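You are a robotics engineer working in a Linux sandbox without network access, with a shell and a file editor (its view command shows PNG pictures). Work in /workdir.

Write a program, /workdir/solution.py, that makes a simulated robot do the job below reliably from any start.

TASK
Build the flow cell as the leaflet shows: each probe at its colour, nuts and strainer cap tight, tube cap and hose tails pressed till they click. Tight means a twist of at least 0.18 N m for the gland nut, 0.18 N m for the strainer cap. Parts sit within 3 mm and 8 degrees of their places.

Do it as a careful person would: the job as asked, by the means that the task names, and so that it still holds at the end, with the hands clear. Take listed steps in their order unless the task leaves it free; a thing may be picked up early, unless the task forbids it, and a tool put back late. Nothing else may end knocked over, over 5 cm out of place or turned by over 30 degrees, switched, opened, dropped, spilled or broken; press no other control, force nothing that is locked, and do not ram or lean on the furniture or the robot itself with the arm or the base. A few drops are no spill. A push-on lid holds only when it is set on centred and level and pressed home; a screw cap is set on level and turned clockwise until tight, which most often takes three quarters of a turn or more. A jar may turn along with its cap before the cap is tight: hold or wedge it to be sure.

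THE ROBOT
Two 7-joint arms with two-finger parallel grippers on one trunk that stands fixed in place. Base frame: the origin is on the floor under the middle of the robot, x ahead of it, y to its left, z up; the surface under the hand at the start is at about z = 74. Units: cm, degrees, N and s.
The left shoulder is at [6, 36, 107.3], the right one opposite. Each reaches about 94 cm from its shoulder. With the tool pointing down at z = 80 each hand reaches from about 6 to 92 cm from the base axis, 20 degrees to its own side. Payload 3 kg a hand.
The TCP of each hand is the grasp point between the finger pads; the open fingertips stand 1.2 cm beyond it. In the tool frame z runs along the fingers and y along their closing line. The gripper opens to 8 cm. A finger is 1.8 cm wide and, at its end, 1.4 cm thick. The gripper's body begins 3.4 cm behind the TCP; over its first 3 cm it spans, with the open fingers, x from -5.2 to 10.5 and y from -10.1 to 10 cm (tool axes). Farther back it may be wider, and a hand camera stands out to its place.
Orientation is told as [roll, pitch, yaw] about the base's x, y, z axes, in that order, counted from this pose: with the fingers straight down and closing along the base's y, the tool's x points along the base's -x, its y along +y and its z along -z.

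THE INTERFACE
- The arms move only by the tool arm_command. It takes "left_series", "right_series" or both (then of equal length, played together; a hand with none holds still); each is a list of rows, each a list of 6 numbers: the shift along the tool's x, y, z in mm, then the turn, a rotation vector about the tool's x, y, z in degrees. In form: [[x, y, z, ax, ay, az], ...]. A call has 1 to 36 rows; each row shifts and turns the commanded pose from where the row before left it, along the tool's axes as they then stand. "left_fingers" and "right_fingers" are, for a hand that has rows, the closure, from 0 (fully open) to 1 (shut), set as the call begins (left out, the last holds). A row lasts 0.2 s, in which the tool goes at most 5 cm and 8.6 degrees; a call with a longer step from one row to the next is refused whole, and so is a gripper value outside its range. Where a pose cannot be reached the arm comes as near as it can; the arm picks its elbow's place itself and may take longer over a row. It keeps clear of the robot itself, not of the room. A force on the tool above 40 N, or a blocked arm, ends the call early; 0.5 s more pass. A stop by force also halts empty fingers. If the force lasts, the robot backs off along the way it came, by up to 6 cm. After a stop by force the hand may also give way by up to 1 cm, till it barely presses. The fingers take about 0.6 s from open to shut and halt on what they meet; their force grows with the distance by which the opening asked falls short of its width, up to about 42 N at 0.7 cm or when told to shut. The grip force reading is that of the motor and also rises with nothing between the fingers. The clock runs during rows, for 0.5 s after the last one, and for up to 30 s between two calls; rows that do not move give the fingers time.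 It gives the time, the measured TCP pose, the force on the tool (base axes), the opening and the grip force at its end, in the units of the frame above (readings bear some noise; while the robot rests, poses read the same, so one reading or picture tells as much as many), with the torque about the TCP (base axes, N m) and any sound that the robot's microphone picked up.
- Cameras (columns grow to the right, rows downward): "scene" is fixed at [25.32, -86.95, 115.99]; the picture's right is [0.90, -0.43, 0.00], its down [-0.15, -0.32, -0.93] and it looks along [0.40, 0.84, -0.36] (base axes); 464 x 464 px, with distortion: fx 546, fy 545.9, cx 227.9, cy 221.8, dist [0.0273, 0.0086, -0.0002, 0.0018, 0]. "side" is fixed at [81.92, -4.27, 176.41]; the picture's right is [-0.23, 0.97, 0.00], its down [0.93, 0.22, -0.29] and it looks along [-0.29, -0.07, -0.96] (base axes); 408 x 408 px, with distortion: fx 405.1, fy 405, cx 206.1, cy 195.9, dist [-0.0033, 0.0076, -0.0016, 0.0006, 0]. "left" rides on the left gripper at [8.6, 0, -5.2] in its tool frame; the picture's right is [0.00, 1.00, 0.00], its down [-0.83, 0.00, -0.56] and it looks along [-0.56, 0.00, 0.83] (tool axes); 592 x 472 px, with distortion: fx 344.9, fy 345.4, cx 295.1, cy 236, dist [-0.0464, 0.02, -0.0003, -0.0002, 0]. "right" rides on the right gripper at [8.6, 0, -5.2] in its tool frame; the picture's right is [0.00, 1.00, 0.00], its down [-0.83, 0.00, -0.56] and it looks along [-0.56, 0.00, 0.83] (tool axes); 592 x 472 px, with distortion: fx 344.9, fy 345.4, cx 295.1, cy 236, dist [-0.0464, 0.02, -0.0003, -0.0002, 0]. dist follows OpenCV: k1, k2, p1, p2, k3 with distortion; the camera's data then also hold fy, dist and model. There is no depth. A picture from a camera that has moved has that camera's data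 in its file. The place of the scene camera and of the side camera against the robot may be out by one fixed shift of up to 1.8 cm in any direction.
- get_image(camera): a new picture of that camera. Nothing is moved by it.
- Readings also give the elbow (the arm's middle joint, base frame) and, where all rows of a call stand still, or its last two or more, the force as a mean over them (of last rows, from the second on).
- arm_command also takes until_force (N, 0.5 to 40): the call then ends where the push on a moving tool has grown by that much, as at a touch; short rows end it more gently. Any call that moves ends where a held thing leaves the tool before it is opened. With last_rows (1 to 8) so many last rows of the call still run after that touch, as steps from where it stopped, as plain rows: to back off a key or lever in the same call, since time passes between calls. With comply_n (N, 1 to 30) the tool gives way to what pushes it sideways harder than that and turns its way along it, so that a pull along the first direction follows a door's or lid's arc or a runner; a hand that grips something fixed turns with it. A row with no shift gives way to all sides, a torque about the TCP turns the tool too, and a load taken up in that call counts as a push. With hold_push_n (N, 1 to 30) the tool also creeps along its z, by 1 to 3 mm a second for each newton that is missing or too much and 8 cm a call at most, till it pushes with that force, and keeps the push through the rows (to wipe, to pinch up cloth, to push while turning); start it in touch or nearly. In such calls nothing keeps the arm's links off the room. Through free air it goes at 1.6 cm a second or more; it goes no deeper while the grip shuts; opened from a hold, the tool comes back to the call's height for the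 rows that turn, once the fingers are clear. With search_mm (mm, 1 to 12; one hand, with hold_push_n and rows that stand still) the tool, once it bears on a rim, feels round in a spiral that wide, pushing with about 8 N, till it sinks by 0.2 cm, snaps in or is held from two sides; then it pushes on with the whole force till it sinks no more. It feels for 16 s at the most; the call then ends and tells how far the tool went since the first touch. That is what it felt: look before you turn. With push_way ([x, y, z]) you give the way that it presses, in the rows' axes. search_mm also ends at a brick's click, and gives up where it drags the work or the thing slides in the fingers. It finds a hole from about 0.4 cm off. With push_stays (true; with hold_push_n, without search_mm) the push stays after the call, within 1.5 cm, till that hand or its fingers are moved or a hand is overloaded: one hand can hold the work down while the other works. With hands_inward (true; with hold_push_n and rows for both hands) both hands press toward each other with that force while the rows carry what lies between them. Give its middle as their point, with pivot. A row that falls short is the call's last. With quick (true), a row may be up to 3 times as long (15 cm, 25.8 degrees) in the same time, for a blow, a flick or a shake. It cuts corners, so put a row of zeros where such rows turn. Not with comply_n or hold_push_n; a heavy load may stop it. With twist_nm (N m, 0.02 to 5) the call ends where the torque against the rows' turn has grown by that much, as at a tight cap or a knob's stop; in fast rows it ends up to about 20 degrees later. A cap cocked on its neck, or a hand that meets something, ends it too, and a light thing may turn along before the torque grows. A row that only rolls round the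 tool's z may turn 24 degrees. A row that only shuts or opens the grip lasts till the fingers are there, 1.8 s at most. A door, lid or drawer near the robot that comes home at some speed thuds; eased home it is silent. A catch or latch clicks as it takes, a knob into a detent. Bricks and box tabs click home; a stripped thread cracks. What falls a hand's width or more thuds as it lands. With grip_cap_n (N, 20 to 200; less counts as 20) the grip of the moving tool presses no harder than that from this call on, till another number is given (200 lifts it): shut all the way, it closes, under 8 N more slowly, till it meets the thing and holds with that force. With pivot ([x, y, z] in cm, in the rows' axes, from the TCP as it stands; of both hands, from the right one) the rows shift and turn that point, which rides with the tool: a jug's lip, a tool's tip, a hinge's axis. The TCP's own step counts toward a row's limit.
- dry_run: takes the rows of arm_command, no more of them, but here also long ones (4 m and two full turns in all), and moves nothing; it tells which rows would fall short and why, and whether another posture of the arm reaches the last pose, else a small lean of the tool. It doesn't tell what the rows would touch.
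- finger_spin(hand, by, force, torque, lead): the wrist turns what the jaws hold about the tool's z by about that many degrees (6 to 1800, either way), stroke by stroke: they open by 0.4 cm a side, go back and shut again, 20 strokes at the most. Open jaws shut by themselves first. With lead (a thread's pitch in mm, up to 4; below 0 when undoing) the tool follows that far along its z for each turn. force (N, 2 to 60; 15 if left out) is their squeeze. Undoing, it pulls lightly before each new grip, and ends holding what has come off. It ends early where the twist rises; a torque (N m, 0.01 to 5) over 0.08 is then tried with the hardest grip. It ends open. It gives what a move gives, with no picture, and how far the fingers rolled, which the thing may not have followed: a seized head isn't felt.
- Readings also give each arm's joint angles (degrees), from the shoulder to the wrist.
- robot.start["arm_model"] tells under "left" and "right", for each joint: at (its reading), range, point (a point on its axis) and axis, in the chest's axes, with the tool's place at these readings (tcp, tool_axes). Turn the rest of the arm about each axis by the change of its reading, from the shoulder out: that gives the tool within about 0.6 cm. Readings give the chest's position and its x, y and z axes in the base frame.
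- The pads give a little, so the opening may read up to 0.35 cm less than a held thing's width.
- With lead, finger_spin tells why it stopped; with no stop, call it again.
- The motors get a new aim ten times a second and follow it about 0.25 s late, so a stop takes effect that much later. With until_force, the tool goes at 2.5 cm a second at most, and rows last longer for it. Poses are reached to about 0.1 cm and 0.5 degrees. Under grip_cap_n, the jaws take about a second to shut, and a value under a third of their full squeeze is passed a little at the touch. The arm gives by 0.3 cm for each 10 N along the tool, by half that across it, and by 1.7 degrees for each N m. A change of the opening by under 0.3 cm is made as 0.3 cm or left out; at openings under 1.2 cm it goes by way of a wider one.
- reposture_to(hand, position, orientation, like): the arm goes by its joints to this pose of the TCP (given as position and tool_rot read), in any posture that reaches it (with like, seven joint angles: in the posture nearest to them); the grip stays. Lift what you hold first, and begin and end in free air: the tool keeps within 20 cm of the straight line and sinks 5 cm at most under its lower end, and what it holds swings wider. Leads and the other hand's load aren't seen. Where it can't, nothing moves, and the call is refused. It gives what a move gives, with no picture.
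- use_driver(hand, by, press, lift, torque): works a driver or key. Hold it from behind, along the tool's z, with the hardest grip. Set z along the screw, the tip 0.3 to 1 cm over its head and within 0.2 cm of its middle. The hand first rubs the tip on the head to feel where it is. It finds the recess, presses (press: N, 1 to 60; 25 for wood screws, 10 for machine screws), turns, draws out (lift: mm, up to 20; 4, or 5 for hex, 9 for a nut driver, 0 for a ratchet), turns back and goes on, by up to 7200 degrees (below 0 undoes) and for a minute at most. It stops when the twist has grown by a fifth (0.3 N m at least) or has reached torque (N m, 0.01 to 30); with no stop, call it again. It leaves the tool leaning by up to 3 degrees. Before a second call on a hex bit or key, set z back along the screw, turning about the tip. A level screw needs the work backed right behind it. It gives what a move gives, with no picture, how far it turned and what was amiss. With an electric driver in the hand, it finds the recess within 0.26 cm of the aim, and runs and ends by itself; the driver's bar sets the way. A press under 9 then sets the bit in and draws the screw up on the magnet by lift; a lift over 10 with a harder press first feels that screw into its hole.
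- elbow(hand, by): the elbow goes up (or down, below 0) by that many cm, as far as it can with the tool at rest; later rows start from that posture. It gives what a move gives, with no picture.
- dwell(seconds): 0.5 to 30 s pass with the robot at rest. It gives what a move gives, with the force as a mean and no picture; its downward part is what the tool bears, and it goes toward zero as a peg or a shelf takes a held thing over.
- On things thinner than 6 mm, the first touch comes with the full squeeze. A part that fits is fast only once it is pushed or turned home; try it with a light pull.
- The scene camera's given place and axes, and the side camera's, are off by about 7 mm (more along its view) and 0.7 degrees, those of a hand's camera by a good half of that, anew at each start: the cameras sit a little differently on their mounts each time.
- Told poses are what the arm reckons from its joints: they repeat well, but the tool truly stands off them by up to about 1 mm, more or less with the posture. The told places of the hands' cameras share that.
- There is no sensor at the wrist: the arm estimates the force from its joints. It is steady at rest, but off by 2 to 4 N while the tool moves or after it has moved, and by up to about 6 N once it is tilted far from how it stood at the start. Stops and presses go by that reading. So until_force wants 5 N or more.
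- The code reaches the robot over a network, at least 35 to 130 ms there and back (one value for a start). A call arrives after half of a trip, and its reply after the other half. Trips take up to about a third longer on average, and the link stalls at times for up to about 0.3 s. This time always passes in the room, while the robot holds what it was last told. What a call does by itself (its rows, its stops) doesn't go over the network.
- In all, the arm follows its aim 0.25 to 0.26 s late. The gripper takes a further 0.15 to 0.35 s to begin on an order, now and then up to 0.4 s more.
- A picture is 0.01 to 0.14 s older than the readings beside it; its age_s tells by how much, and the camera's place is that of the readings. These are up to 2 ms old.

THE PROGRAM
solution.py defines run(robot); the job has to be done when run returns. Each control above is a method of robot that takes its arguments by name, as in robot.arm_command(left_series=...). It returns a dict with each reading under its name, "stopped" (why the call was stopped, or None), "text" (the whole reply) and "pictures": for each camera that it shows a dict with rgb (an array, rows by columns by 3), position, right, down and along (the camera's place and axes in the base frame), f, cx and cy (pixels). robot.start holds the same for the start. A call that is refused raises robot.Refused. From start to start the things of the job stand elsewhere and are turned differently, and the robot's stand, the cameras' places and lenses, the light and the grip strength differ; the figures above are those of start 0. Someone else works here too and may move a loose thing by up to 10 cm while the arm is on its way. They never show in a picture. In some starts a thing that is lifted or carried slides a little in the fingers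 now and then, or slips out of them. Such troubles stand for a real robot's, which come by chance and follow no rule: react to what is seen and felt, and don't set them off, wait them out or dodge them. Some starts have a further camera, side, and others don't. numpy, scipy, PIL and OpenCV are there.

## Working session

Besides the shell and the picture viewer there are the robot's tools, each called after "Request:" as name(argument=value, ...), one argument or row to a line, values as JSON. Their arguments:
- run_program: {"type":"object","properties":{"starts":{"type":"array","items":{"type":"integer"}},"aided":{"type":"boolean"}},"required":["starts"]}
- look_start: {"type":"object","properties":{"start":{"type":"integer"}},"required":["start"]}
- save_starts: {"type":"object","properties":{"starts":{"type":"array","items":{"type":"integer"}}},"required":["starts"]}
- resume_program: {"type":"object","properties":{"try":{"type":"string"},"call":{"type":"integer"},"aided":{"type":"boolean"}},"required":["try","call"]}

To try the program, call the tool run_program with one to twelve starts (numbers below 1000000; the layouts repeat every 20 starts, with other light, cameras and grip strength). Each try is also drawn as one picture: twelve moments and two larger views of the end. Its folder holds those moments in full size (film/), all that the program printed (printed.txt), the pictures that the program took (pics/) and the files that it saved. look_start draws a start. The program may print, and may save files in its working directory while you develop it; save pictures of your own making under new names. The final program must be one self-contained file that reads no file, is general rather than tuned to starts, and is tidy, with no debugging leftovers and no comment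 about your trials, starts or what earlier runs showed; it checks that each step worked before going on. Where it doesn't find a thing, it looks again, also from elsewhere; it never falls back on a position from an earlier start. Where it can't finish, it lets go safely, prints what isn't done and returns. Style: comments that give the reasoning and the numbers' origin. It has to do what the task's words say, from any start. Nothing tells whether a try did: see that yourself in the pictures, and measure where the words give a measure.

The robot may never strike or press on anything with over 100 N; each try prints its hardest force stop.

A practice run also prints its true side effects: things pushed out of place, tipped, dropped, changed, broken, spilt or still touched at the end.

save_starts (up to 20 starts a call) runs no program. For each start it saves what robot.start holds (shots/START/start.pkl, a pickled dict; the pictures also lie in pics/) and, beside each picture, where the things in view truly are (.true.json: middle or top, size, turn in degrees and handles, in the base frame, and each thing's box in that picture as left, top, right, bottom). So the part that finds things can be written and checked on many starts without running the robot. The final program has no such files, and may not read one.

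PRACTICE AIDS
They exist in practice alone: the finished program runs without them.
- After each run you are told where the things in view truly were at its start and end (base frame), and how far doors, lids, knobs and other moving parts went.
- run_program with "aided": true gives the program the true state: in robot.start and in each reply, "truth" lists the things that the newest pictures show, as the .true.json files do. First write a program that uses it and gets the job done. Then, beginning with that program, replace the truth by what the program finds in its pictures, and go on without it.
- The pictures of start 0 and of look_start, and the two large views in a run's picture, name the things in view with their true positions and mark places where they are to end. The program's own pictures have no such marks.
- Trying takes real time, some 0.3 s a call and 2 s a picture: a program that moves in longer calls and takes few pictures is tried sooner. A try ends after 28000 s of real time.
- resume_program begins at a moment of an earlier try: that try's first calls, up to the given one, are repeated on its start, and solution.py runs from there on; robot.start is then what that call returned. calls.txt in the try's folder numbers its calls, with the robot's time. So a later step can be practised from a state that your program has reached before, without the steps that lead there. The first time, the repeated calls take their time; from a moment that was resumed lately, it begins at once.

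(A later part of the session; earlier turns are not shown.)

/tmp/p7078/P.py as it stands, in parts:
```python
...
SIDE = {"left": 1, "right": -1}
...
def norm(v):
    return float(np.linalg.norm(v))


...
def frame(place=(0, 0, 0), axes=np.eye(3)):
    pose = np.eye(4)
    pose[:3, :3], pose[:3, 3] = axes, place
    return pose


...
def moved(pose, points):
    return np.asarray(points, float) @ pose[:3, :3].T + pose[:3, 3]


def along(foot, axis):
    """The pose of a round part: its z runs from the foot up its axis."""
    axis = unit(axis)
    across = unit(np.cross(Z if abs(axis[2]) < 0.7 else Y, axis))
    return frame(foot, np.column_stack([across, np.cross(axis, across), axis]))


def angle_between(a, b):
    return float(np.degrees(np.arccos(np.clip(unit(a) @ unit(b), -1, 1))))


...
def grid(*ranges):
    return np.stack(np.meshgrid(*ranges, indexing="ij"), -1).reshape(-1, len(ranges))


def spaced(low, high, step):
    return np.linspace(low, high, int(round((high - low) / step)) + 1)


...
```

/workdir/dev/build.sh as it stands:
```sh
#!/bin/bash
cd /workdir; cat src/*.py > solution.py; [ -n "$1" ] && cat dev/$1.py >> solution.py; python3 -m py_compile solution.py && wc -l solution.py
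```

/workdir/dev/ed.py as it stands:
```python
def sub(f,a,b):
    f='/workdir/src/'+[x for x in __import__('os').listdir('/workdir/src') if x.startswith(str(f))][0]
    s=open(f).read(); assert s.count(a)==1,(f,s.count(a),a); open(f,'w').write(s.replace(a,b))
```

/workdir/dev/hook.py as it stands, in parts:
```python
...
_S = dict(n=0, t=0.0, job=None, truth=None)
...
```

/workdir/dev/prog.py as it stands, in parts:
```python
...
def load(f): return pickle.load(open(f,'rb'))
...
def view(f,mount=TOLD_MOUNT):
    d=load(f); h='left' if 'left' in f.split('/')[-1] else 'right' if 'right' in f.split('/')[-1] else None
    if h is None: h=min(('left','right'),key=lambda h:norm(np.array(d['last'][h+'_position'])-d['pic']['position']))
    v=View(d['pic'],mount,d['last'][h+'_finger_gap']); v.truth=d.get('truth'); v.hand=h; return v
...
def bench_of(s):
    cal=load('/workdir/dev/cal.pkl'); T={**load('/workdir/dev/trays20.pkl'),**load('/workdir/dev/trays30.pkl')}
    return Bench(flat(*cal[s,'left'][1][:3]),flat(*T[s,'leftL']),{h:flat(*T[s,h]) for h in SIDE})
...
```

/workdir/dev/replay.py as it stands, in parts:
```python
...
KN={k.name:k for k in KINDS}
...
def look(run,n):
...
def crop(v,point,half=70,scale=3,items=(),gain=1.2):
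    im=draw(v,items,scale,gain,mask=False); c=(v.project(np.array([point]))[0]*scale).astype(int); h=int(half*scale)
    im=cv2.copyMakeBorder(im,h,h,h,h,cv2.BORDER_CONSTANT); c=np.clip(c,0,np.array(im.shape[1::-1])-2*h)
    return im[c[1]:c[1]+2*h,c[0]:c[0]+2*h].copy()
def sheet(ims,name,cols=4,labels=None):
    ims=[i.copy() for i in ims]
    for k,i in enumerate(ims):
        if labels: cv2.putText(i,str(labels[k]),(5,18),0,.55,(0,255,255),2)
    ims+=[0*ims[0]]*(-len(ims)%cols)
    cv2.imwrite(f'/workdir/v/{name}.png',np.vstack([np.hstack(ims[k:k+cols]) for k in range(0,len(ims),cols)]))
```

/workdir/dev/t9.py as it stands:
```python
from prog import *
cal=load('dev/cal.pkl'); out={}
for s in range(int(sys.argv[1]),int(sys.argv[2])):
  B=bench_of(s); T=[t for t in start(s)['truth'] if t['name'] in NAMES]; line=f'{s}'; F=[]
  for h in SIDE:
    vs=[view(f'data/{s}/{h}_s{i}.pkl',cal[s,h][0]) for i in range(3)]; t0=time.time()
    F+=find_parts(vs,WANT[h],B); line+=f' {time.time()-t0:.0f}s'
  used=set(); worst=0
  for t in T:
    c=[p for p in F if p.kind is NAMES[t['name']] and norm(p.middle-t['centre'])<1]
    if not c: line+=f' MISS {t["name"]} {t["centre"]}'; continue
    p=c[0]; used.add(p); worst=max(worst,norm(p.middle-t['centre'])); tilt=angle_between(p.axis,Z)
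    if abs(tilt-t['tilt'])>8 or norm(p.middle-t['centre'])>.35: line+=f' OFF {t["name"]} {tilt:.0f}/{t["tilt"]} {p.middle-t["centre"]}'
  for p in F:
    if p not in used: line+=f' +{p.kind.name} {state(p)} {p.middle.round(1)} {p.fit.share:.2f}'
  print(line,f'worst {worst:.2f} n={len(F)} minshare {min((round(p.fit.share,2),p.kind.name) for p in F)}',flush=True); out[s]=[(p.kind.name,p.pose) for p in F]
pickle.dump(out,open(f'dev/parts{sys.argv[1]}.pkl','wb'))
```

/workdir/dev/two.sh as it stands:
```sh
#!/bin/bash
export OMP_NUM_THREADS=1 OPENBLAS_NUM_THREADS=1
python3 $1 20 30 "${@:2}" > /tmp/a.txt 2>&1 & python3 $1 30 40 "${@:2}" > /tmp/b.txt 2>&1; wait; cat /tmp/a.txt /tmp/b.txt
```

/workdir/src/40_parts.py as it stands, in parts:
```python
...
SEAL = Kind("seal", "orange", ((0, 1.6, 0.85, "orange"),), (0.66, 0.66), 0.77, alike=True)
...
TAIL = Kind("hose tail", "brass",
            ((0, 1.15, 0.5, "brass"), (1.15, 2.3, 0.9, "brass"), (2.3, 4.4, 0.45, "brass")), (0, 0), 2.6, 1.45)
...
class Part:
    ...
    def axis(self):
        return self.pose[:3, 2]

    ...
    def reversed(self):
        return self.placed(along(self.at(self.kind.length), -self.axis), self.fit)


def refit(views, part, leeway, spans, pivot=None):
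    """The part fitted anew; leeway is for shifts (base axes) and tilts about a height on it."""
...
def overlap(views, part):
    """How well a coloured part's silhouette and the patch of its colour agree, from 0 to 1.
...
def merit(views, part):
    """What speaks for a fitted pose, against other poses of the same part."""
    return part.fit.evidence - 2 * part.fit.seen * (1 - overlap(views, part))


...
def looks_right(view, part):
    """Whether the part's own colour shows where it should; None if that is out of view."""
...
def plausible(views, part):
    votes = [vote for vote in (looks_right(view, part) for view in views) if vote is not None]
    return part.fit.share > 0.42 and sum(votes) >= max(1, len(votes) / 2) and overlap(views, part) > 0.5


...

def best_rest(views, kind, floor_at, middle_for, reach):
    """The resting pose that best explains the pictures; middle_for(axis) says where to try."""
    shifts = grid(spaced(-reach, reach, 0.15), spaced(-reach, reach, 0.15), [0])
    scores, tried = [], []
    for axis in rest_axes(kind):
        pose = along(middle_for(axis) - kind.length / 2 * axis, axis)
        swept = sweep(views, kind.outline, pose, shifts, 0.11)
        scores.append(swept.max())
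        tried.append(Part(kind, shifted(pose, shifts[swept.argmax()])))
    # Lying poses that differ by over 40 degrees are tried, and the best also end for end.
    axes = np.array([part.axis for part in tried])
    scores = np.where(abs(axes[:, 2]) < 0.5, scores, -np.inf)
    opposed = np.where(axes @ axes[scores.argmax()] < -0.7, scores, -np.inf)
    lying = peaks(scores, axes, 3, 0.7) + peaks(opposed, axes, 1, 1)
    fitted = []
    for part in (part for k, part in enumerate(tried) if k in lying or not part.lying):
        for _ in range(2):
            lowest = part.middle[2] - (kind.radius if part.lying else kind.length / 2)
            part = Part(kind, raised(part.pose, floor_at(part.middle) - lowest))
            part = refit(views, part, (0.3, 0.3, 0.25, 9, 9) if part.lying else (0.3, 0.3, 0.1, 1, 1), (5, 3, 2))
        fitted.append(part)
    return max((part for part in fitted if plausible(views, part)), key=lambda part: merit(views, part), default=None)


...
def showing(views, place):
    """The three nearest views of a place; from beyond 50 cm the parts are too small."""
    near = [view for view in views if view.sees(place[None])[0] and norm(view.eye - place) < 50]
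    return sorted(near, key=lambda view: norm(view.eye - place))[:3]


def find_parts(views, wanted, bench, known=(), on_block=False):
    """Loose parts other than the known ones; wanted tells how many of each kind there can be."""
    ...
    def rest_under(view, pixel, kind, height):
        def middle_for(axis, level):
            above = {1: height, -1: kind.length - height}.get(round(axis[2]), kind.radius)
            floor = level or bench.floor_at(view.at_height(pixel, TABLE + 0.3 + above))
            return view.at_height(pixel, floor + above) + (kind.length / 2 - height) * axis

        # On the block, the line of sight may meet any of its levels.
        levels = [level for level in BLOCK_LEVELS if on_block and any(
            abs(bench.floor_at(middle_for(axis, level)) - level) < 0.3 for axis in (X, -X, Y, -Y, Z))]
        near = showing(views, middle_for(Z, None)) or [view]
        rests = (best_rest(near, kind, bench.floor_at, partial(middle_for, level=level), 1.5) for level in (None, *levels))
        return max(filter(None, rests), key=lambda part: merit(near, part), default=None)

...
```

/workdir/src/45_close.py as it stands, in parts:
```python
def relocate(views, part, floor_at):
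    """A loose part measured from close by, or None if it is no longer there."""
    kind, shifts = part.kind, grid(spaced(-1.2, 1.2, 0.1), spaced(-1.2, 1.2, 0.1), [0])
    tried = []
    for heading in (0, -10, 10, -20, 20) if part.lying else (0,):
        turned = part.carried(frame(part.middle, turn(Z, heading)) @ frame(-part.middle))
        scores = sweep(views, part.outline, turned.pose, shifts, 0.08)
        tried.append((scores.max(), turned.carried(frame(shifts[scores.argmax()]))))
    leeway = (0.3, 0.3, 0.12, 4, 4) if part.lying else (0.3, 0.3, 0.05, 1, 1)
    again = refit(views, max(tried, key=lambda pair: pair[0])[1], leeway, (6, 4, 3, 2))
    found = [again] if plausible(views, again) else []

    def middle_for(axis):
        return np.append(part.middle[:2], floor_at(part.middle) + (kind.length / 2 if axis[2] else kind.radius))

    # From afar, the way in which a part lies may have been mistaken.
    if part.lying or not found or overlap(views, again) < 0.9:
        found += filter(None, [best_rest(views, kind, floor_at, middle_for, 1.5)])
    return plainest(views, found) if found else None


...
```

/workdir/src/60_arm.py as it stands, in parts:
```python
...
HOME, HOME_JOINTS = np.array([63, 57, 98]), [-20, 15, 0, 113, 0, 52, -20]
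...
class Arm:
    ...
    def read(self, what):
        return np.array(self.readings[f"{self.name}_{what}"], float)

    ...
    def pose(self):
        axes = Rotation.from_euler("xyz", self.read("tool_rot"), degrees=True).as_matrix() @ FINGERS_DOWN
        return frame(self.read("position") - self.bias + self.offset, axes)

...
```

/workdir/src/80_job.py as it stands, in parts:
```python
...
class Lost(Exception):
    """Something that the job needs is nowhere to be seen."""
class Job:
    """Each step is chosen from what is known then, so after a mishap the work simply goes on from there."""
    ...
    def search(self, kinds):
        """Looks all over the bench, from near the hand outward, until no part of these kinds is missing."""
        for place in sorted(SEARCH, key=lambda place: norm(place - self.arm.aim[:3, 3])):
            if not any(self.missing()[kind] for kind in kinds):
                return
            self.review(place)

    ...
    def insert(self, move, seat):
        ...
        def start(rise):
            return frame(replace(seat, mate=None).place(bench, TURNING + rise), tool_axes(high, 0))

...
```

```bash
cd /workdir && cat > dev/t30.py <<'EOF'
from replay import *
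cal=load('dev/cal.pkl'); ims=[];L=[]
for s in (31,36,38):
    B=bench_of(s); T=[t for t in start(s)['truth'] if t['name']=='probe seal']
    vs=[view(f'data/{s}/left_s{i}.pkl',cal[s,'left'][0]) for i in range(3)]
    F=find_parts(vs,{SEAL:3},B)
    for p in F:
        t=min(T,key=lambda t:norm(p.middle-t['centre']))
        if abs(angle_between(p.axis,Z)-t['tilt'])<8: continue
        near=showing(vs,p.middle)
        q=refit(near,Part(SEAL,frame(np.array(t['centre'])-.8*Z)),(0.3,0.3,0.1,1,1),(5,3,2))
        for x in (p,q): print(s,x.middle,x.axis,f'sh{x.fit.share:.2f} seen{x.fit.seen:.0f} ev{x.fit.evidence:.1f} ov{overlap(near,x):.2f} merit{merit(near,x):.1f}',plausible(near,x),[looks_right(v,x) for v in near])
        for v in near: ims.append(crop(v,p.middle,28,7,[(p.outline,p.pose,(0,0,255)),(q.outline,q.pose)])); L.append(s)
sheet(ims,'a',3,L)
EOF
python3 dev/t30.py
```

```text
31 [71.03 19.49 75.05] [0.98 0.21 0.04] sh0.54 seen168 ev22.9 ov0.57 merit-121.5 True [True, True, False]
31 [70.87 19.48 75.37] [-0.  0.  1.] sh0.61 seen199 ev40.8 ov0.54 merit-141.1 True [True, True, False]
36 [70.56 43.84 75.44] [-0.99  0.16 -0.02] sh0.50 seen156 ev14.9 ov0.72 merit-72.3 True [True, True, False]
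36 [70.51 43.8  75.39] [-0.01 -0.01  1.  ] sh0.66 seen199 ev51.4 ov0.67 merit-79.9 True [True, True, False]
38 [65.52  9.7  74.96] [ 1.   -0.   -0.02] sh0.64 seen137 ev32.7 ov0.90 merit4.7 True [True, True, True]
38 [65.57  9.8  74.85] [-0.01 -0.    1.  ] sh0.79 seen170 ev65.5 ov0.75 merit-19.2 True [True, True, True]
```

View /workdir/v/a.png

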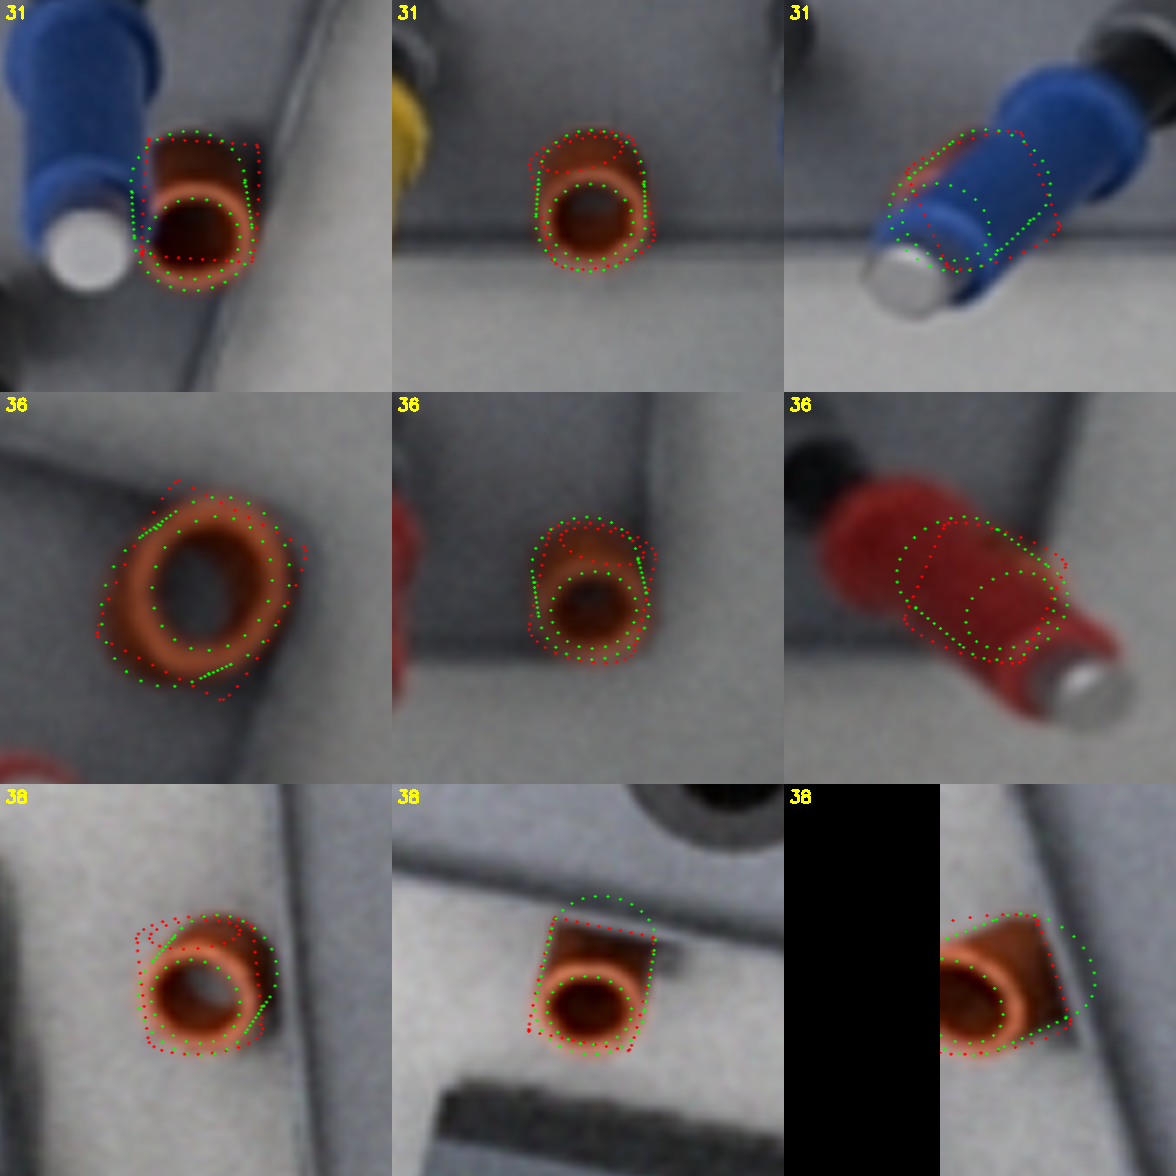

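```bash
cd /workdir && cat > /tmp/ed5.py <<'EOF'
import sys
sys.path.insert(0,'dev')
from ed import sub
sub(40,'''    """What speaks for a fitted pose, against other poses of the same part."""
    return part.fit.evidence - 2 * part.fit.seen * (1 - overlap(views, part))
''','''    """What speaks for a fitted pose. The glints on a hose tail make false edges, so its colour counts too."""
    return part.fit.evidence - (2 * part.fit.seen * (1 - overlap(views, part)) if part.kind is TAIL else 0)
''')
sub(40,'''    votes = [vote for vote in (looks_right(view, part) for view in views) if vote is not None]
    return part.fit.share > 0.42 and sum(votes) >= max(1, len(votes) / 2) and overlap(views, part) > 0.5
''','''    votes = {view: vote for view in views if (vote := looks_right(view, part)) is not None}
    right = [view for view in votes if votes[view]]
    return part.fit.share > 0.42 and len(right) >= max(1, len(votes) / 2) and overlap(right, part) > 0.5
''')
sub(40,'''        rests = (best_rest(near, kind, bench.floor_at, partial(middle_for, level=level), 1.5) for level in (None, *levels))
''','''        rests = (best_rest(near, kind, bench.floor_at, partial(middle_for, level=level)) for level in (None, *levels))
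''')
sub(40,"def best_rest(views, kind, floor_at, middle_for, reach):","def best_rest(views, kind, floor_at, middle_for):")
sub(40,"shifts = grid(spaced(-reach, reach, 0.15), spaced(-reach, reach, 0.15), [0])","shifts = grid(spaced(-1.5, 1.5, 0.15), spaced(-1.5, 1.5, 0.15), [0])")
sub(45,"best_rest(views, kind, floor_at, middle_for, 1.5)","best_rest(views, kind, floor_at, middle_for)")
EOF
python3 /tmp/ed5.py; cat > dev/t31.py <<'EOF'
# re-run relocate on all logged fetch looks
from replay import *
import re
for R in sys.argv[1:]:
    lines=open(f'/workdir/runs/{R}/log.txt').read().split('\n'); looks=[]; infetch=False
    for l in lines:
        if '>> fetch' in l: looks=[]; infetch=True; continue
        if '>>' in l: infetch=False
        if infetch and ' look ' in l: looks.append(int(l.split()[0]))
        if infetch and '= relocate' in l:
            infetch=False
            vs=[look(R,n) for n in looks]; v=vs[-1]
            p=moved(v.tool,(0,0,6)); seen=min(v.bench.loose,key=lambda q:norm((q.middle-p)[:2]))
            t0=time.time(); h=relocate(vs,seen,v.bench.floor_at); dt=time.time()-t0
            m=re.search(r'<(.*?) \[(.*?)\] ax\[(.*?)\]( sh\S+)?>',l)
            old=m and Part(KN[m[1]],along(np.array(m[2].split(),float),np.array(m[3].split(),float)))
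            d=lambda x: 'None' if x is None else f"{x.kind.name} {x.middle} {x.axis}"+(f' sh{x.fit.share:.2f} ov{overlap(vs,x):.2f}' if x.fit else '')
            a=0 if not(h and old) else angle_between(h.axis,old.axis); a=min(a,180-a) if seen.kind.alike else a
            if (h is None)!=(old is None) or h and (norm(h.middle-old.middle)>.08 or a>3): print(R[-2:],looks,'seen',d(seen),'| old',d(old),m and m[4],'| new',d(h),f'{dt:.1f}s',flush=True)
EOF
export OMP_NUM_THREADS=1; (python3 dev/t31.py 011_start62 011_start63 011_start64 > /tmp/a.txt 2>&1 &  python3 dev/t31.py 011_start65 011_start67 011_start69 > /tmp/b.txt 2>&1; wait; cat /tmp/a.txt /tmp/b.txt); dev/two.sh dev/t9.py | sed 's/+hose tail [LU] [^]]*] 0\...//'
```

```text
62 [538] seen hose tail [70.18 -3.16 77.65] [-0.  0.  1.] | old None None | new hose tail [70.05 -3.81 77.92] [-0.3  -0.95  0.13] sh0.75 ov0.96 0.2s
64 [52, 55] seen seal [74.76  8.15 75.25] [-0.85  0.16 -0.5 ] | old seal [74.84  8.24 75.19] [ 0.86 -0.14  0.48]  sh0.55 | new seal [75.04  8.21 74.95] [0.14 0.99 0.01] sh0.81 ov1.00 0.3s
64 [70] seen seal [48.   0.  74.8] [0. 0. 1.] | old None None | new seal [47.78 -0.72 74.81] [ 0.96 -0.27 -0.02] sh0.80 ov0.99 0.2s
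64 [523, 526] seen hose tail [ 56.19 -40.37  75.59] [ 0.86 -0.51 -0.09] | old hose tail [ 56.99 -40.86  75.49] [ 0.87 -0.5  -0.  ]  sh0.51 | new hose tail [ 56.13 -40.38  75.49] [-0.88  0.48  0.02] sh0.80 ov0.99 0.5s
64 [614] seen hose tail [48.   0.  76.2] [0. 0. 1.] | old None None | new hose tail [48.59 -1.83 74.72] [-0.26  0.97  0.04] sh0.83 ov0.99 0.2s
65 [489, 492] seen hose tail [ 52.02 -22.82  75.69] [ 0.43 -0.89  0.13] | old hose tail [ 52.19 -22.78  75.53] [ 0.46 -0.89  0.06]  sh0.64 | new hose tail [ 52.15 -22.78  75.36] [ 0.43 -0.89 -0.13] sh0.78 ov1.00 0.5s
Traceback (most recent call last):
  File "/workdir/dev/t31.py", line 12, in <module>
    vs=[look(R,n) for n in looks]; v=vs[-1]
        ~~~~^^^^^
  File "/workdir/dev/replay.py", line 18, in look
    assert norm(e[1]-pic['position'])<.03
           ^^^^^^^^^^^^^^^^^^^^^^^^^^^^^^
AssertionError
20 13s 5s  worst 0.24 n=16 minshare (np.float64(0.55), 'blue probe')
21 12s 8s  worst 0.19 n=16 minshare (np.float64(0.6), 'sight tube')
22 13s 5s  worst 0.20 n=16 minshare (np.float64(0.62), 'blue probe')
23 13s 5s  worst 0.17 n=16 minshare (np.float64(0.58), 'blue probe')
24 11s 4s OFF probe seal 115/90 [-0.01 -0.23  0.2 ]  worst 0.30 n=16 minshare (np.float64(0.6), 'blue probe')
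25 11s 8s  worst 0.17 n=16 minshare (np.float64(0.61), 'hose tail')
26 12s 6s  worst 0.24 n=16 minshare (np.float64(0.63), 'yellow probe')
27 13s 12s  worst 0.29 n=16 minshare (np.float64(0.56), 'sight tube')
28 12s 14s  worst 0.14 n=16 minshare (np.float64(0.53), 'sight tube')
29 11s 10s  worst 0.23 n=16 minshare (np.float64(0.63), 'red probe')
30 10s 8s  worst 0.21 n=16 minshare (np.float64(0.62), 'red probe')
31 12s 24s  worst 0.21 n=16 minshare (np.float64(0.56), 'sight tube')
32 12s 17s  worst 0.31 n=16 minshare (np.float64(0.58), 'sight tube')
33 11s 8s  worst 0.33 n=16 minshare (np.float64(0.58), 'red probe')
34 13s 35s  worst 0.24 n=16 minshare (np.float64(0.57), 'blue probe')
35 10s 7s  worst 0.25 n=16 minshare (np.float64(0.6), 'blue probe')
36 13s 9s  worst 0.16 n=16 minshare (np.float64(0.61), 'red probe')
37 13s 23s  worst 0.13 n=16 minshare (np.float64(0.56), 'sight tube')
38 13s 5s  worst 0.21 n=16 minshare (np.float64(0.59), 'blue probe')
39 12s 9s  worst 0.16 n=16 minshare (np.float64(0.6), 'sight tube')
```

```bash
cd /workdir && cat > /tmp/ed6.py <<'EOF'
import sys
sys.path.insert(0,'dev')
from ed import sub
sub(40,'''            part = refit(views, part, (0.3, 0.3, 0.25, 9, 9) if part.lying else (0.3, 0.3, 0.1, 1, 1), (5, 3, 2))
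''','''            leeway = (0.3, 0.3, 0.25, 2 if kind.stubby else 9, 9) if part.lying else (0.3, 0.3, 0.1, 1, 1)
            part = refit(views, part, leeway, (5, 3, 2))
''')
EOF
python3 /tmp/ed6.py; cat dev/mock.py
```

```text
"""kinematic mock with patched vision: python3 dev/mock.py 20 30 [fault rate] [seed] [v]"""
from prog import *
import io,contextlib,traceback
PP={**load('dev/parts20.pkl'),**load('dev/parts30.pkl')}; K={k.name:k for k in KINDS}
RATE=float(sys.argv[3]) if len(sys.argv)>3 else 0; SEED=int(sys.argv[4]) if len(sys.argv)>4 else 0; VERB=len(sys.argv)>5
class FV:
    def __init__(s,pic,mount,gap,offset=0.): s.tool=shifted(pic['tool'],offset); s.set_mount(mount); s.hand=pic['hand']
    def set_mount(s,m): s.pose=s.tool@m; s.eye=s.pose[:3,3]
    def without(s,p): list(p); return s
    def sees(s,pts):
        c=moved(inverse(s.pose),pts); return (c[:,2]>1)&(abs(c[:,0])<.84*c[:,2])&(abs(c[:,1])<.67*c[:,2])
class World:
    class Refused(Exception): pass
    def __init__(w,s):
        w.rng=np.random.default_rng(s+1000*SEED); w.B=bench_of(s); w.B.loose=[Part(K[n],p) for n,p in PP[s]]; w.seats=leaflet_steps(['blue','yellow','red'])
        st=start(s); w.T={h:Arm(None,h,st).pose for h in SIDE}; w.gap={h:8. for h in SIDE}; w.held={h:None for h in SIDE}; w.t=0; w.force={h:np.zeros(3) for h in SIDE}
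        w.turned=Counter(); w.clicked=set(); w.log=[]; w.pics=0; w.joints={h:st[h+'_joint angles'] for h in SIDE}; w.start=w.reply(None); w.sink=0
    def reply(w,stopped,**k):
        o=dict(stopped=stopped,text=str(stopped),time_s=w.t,**k)
        for h in SIDE:
            o[h+'_position']=w.T[h][:3,3]+w.rng.normal(0,.01,3); o[h+'_tool_rot']=Rotation.from_matrix(w.T[h][:3,:3]@FINGERS_DOWN).as_euler('xyz',degrees=True)
            o[h+'_finger_gap']=w.gap[h]; o[h+'_ft_force']=w.force[h]+w.rng.normal(0,.5,3); o[h+'_joint angles']=w.joints[h]
        return o
    def get_image(w,camera): w.pics+=1; return dict(pictures={camera:dict(tool=w.T[camera].copy(),hand=camera)})
    def seat_under(w,p):
        if p.kind.alike and p.axis[2]<0: p=p.reversed()
        for q in w.seats:
            if q.kind is p.kind and q not in w.B.fitted and norm((q.place(w.B,80)-p.at(0))[:2])<.3 and p.axis[2]>.98 and (not q.mate or q.mate in w.B.fitted): return q,p
        return None,p
    def land(w,p,spread):
        q,p=w.seat_under(p)
        if q and (p.at(0)[2]<q.entry or q in w.clicked):
            w.B.fitted[q]=Part(p.kind,frame(q.place(w.B,q.home if p.kind is FLOAT or q in w.clicked else 79.33 if p.kind is NUT else q.let_go))); return
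        k=p.kind; tip=np.degrees(np.arctan2(k.drums[0][2],k.length/2))
        for i in range(200):
            m=p.middle+w.rng.normal(0,spread+i*.05,3); ax=p.axis if spread<.5 else unit(w.rng.normal(0,1,3))
            ax=Z if angle_between(ax,Z)<tip else -Z if k.stubby and angle_between(ax,-Z)<tip else unit(ax*(1,1,0))
            if k.alike and ax[2]<0: ax=Z
            m[2]=w.B.floor_at(m)+(k.length/2 if ax[2] else k.radius); n=Part(k,along(m-k.length/2*ax,ax))
            if m[0]>44 and room(n.skin()+.03*Z,(1,1),w.B.obstacles())>0.005: break
        w.B.loose.append(n)
    def fingers(w,h,g):
        if g>w.gap[h]+.1 and w.held[h]:
            p=w.held[h]; w.held[h]=None
            if isinstance(p,Part) and not any(w.held.values()): w.land(p.carried(w.T[h]),.03)
        if w.held[h]: return
        if g<w.gap[h]:
            o=[x for x in SIDE if x!=h][0]
            for tag,p in [(p,p) for p in w.B.loose]+list(w.B.fitted.items())[::-1]+([(None,w.held[o].carried(w.T[o]))] if isinstance(w.held[o],Part) else []):
                q=p.carried(inverse(w.T[h])); hh=np.clip((.5*Z-q.at(0))@q.axis,0,q.kind.length)
                if endwise(q): hh=q.kind.length/2
                if abs(q.at(hh)[1])>w.gap[h]/2 or norm(q.at(hh)[::2])>2: continue
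                ax=Y*np.sign(q.axis[1]) if endwise(q) else unit(q.axis*(1,0,1)); q=q.placed(along(q.at(hh)*(1,0,1)-hh*ax,ax))
                if contact(q)[1]>0 and contact(q)[0]>g:
                    w.gap[h]=contact(q)[0]-.05
                    if isinstance(tag,Seat): w.held[h]=tag
                    else:
                        w.held[h]=q
                        if tag: w.B.loose.remove(tag)
                    return
        w.gap[h]=g
    def arm_command(w,**k):
        h='left' if 'left_series' in k else 'right'; rows=k[h+'_series']; heard={}; assert 1<=len(rows)<=36; stop=None
        for r in rows:
            if norm(r[:3])>50 or norm(r[3:])>(24 if norm(r[3:5])<1e-9 else 8.6): raise w.Refused('long row')
        if h+'_fingers' in k: w.fingers(h,8*(1-k[h+'_fingers']))
        if 'search_mm' in k: w.T[h]=raised(w.T[h],-.3); w.t+=4; w.free=True; return w.reply('sank')
        rim=w.rng.random()<.3+RATE
        for r in rows:
            w.t+=.2; old=w.T[h]; new=old@frame(np.array(r[:3])/10,turn(r[3:])); p=w.held[h]
            if isinstance(p,Seat):
                w.turned[p]+=r[5]; w.B.fitted[p]=Part(p.kind,frame(p.place(w.B,p.home+.43*max(0,1-w.turned[p]/1000))))
                if w.turned[p]>1000: w.T[h]=new; stop='torque'; break
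            floor=None; q=None
            if isinstance(p,Part):
                q,n=w.seat_under(p.carried(new)); o=p.carried(old); low=n.skin()[:,2].min()
                floor=(q.home if q in w.clicked or q.kind is FLOAT else 79.33 if q.kind is NUT else q.let_go) if q else w.B.floor_at(n.middle)
                if q and rim and 'until_force' in k and o.skin()[:,2].min()>q.entry-.05 and q.kind not in PROBES.values(): floor=q.entry
            elif w.gap[h]<.3:
                low=moved(new,finger_points(0.))[:,2].min()
                for s,f in w.B.fitted.items():
                    if s.finish=='click' and norm((f.middle-new[:3,3])[:2])<1.5: q,floor=s,f.at(f.kind.length)[2]
            w.force[h]=np.zeros(3)
            if floor is not None and low<floor-1e-3:
                new=raised(new,floor-low)
                if 'until_force' in k: w.T[h]=new; stop='force'; w.sink=0; break
                w.sink+=floor-low; w.force[h]=Z*33*w.sink
                if q and q.finish=='click' and w.sink>.65 and w.rng.random()>3*RATE and q not in w.clicked:
                    w.clicked.add(q); heard=dict(heard='snap'); w.force[h]*=0
                    if q in w.B.fitted: w.B.fitted[q]=q.expected(w.B)
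            w.T[h]=new
            if new[2,3]<92 or new[0,3]>66:
                c=room(moved(new,np.vstack([HAND_BODY,finger_points(round(w.gap[h]+.1,1))])),(1,1),w.B.obstacles())
                if c==0 and not p and w.gap[h]>.3:
                    w.log.append(f'HIT {h}{new[:3,3].round(0)}' if 'until_force' not in k else 'touch'); w.T[h]=old; stop='blocked'; break
            if Arm(None,h,w.start).posture(new)[1]>72: w.log.append(f'REACH{new[:3,3].round(0)}')
            if isinstance(p,Part) and norm(r[:3])>15 and sum(map(bool,w.held.values()))==1 and w.rng.random()<RATE/12:
                if w.rng.random()<.5: w.held[h]=None; w.gap[h]=0; w.land(p.carried(new),3); w.log.append('slip:'+p.kind.name); stop='left the tool'; break
                n=p.carried(frame(-new[2,:3]*w.rng.uniform(.1,.5)*(1,0,1)))
                if contact(n)[1]>.2 and contact(n)[0]==contact(p)[0]: w.held[h]=n; w.log.append('slide')
            if not p and w.rng.random()<RATE/10 and r[2]>3:
                for n in w.B.loose:
                    if norm(n.middle-new[:3,3])<9: w.B.loose.remove(n); w.land(n,4 if n.lying else .49); w.log.append('moved:'+n.kind.name); break
        w.t+=.6; return w.reply(stop,**heard)
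def patch(w):
    F=lambda v=None:Fit(np.array(v if v is not None else []),90,100); xyy=lambda T:[*T[:2,3],bearing(T[:3,0])]
    seen=lambda vs,p:any(v.sees(p.middle[None])[0] for v in vs)
    noisy=lambda p:Part(p.kind,shifted(p.pose,w.rng.normal(0,.02,3)),F())
    P.View=FV; P.find_leaflet=lambda v:F(xyy(w.B.leaflet)); P.find_block=lambda v:F(xyy(w.B.block)); P.find_tray=lambda v,s:F(xyy(w.B.trays[s]))
    P.calibrate=lambda v,b:(TOLD_MOUNT,F([*xyy(w.B.block),0])); P.label_colours=lambda v,b:['blue','yellow','red']
    def find_parts(vs,want,b,known,on):
        want=Counter(want); o=[]
        for p in w.B.loose:
            if want[p.kind]>0 and seen(vs,p) and all(norm(p.middle-q.middle)>.7 for q in known) and w.rng.random()>RATE/2: o.append(noisy(p)); want[p.kind]-=1
        return o
    P.find_parts=find_parts
    P.relocate=lambda vs,p:next((noisy(q if q.axis@p.axis>0 else q.reversed()) for q in w.B.loose if q.kind is p.kind and seen(vs,q) and norm(q.middle-p.middle)<1.2 and (q.axis@p.axis>.9 or q.kind.alike and q.axis@p.axis<-.9) and w.rng.random()>RATE/3),None)
    def held(v,h):
        q=w.held[v.hand]; q=q if q.axis@h.axis>0 else q.reversed(); return Part(q.kind,shifted(q.pose,w.rng.normal(0,.02,3)*(1,0,1)),F())
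    P.refit_held=held; P.refit=lambda vs,p,*a:p.placed(p.pose,F())
    def block(vs,b,near):
        assert vs[0].sees(moved(b,[near]))[0],'port out of view'; return w.B.block,F()
    P.refit_block=block
    P.find_in_port=lambda vs,p,d:next((noisy(q) for q in w.B.fitted.values() if q.kind is p.kind and seen(vs,q) and norm((q.middle-p.middle)[:2])<1 and w.rng.random()>RATE),None)
for s in range(int(sys.argv[1]),int(sys.argv[2])):
    w=World(s); patch(w); t0=time.time(); buf=io.StringIO()
    try:
        with contextlib.redirect_stdout(buf): P.run(w)
    except Exception: print(traceback.format_exc()[-900:])
    out=buf.getvalue().strip().split('\n'); ok=len(w.B.fitted)==16 and len(w.clicked)==3 and sum(t>1000 for t in w.turned.values())==4
    print(s-20,'OK' if ok else f'BAD {[str(q) for q in w.seats if q not in w.B.fitted]} {len(w.clicked)} {[round(t) for t in w.turned.values()]}',f'sim {w.t:.0f}s cpu {time.time()-t0:.0f}s pics {w.pics} msgs {len(out)-1}',dict(Counter(w.log)),out[-1][:100],flush=True)
    if VERB or not ok or (RATE==0 and len(out)>1): print('   '+'\n   '.join(f'{n}x {l}' for l,n in Counter(out[:-1]).items()))
```

```bash
cd /workdir && python3 - <<'EOF'
s=open('dev/mock.py').read()
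s=s.replace("P.relocate=lambda vs,p:next((noisy(q if q.axis@p.axis>0 else q.reversed()) for q in w.B.loose if q.kind is p.kind and seen(vs,q) and norm(q.middle-p.middle)<1.2 and (q.axis@p.axis>.9 or q.kind.alike and q.axis@p.axis<-.9) and","P.relocate=lambda vs,p,f:next((noisy(q) for q in w.B.loose if q.kind is p.kind and seen(vs,q) and norm(q.middle-p.middle)<1.5 and")
s=s.replace("w.joints={h:st[h+'_joint angles'] for h in SIDE}","w.joints={h:HOME_JOINTS for h in SIDE}")
open('dev/mock.py','w').write(s)
EOF
time timeout 570 dev/two.sh dev/mock.py 0
```

```text
0 OK sim 694s cpu 22s pics 107 msgs 0 {} The flow cell is built.
1 OK sim 714s cpu 18s pics 110 msgs 0 {} The flow cell is built.
2 OK sim 679s cpu 10s pics 107 msgs 0 {} The flow cell is built.
3 OK sim 694s cpu 12s pics 107 msgs 0 {} The flow cell is built.
4 OK sim 753s cpu 21s pics 115 msgs 0 {} The flow cell is built.
5 OK sim 686s cpu 13s pics 107 msgs 0 {} The flow cell is built.
6 OK sim 639s cpu 11s pics 103 msgs 0 {} The flow cell is built.
7 OK sim 657s cpu 13s pics 104 msgs 0 {} The flow cell is built.
8 OK sim 664s cpu 11s pics 107 msgs 0 {} The flow cell is built.
9 OK sim 675s cpu 10s pics 107 msgs 0 {} The flow cell is built.
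10 OK sim 651s cpu 15s pics 105 msgs 0 {} The flow cell is built.
11 OK sim 696s cpu 13s pics 110 msgs 0 {} The flow cell is built.
12 OK sim 711s cpu 20s pics 111 msgs 0 {} The flow cell is built.
13 OK sim 691s cpu 11s pics 110 msgs 0 {} The flow cell is built.
14 OK sim 684s cpu 11s pics 106 msgs 0 {} The flow cell is built.
15 OK sim 681s cpu 28s pics 106 msgs 0 {} The flow cell is built.
16 OK sim 709s cpu 29s pics 110 msgs 0 {} The flow cell is built.
17 OK sim 682s cpu 14s pics 107 msgs 0 {} The flow cell is built.
18 OK sim 694s cpu 11s pics 107 msgs 0 {} The flow cell is built.
19 OK sim 726s cpu 18s pics 109 msgs 0 {} The flow cell is built.
real	2m51.705s
user	5m2.733s
sys	0m5.574s
```

```bash
cd /workdir && cat >> dev/hook.py <<'EOF'
_adv = Job.advance
def _adv2(s, seat):
    if _S['t'] > 1500: raise Lost('dev time limit')
    return _adv(s, seat)
Job.advance = _adv2
EOF
dev/build.sh hook
```

```text
2277 solution.py
```

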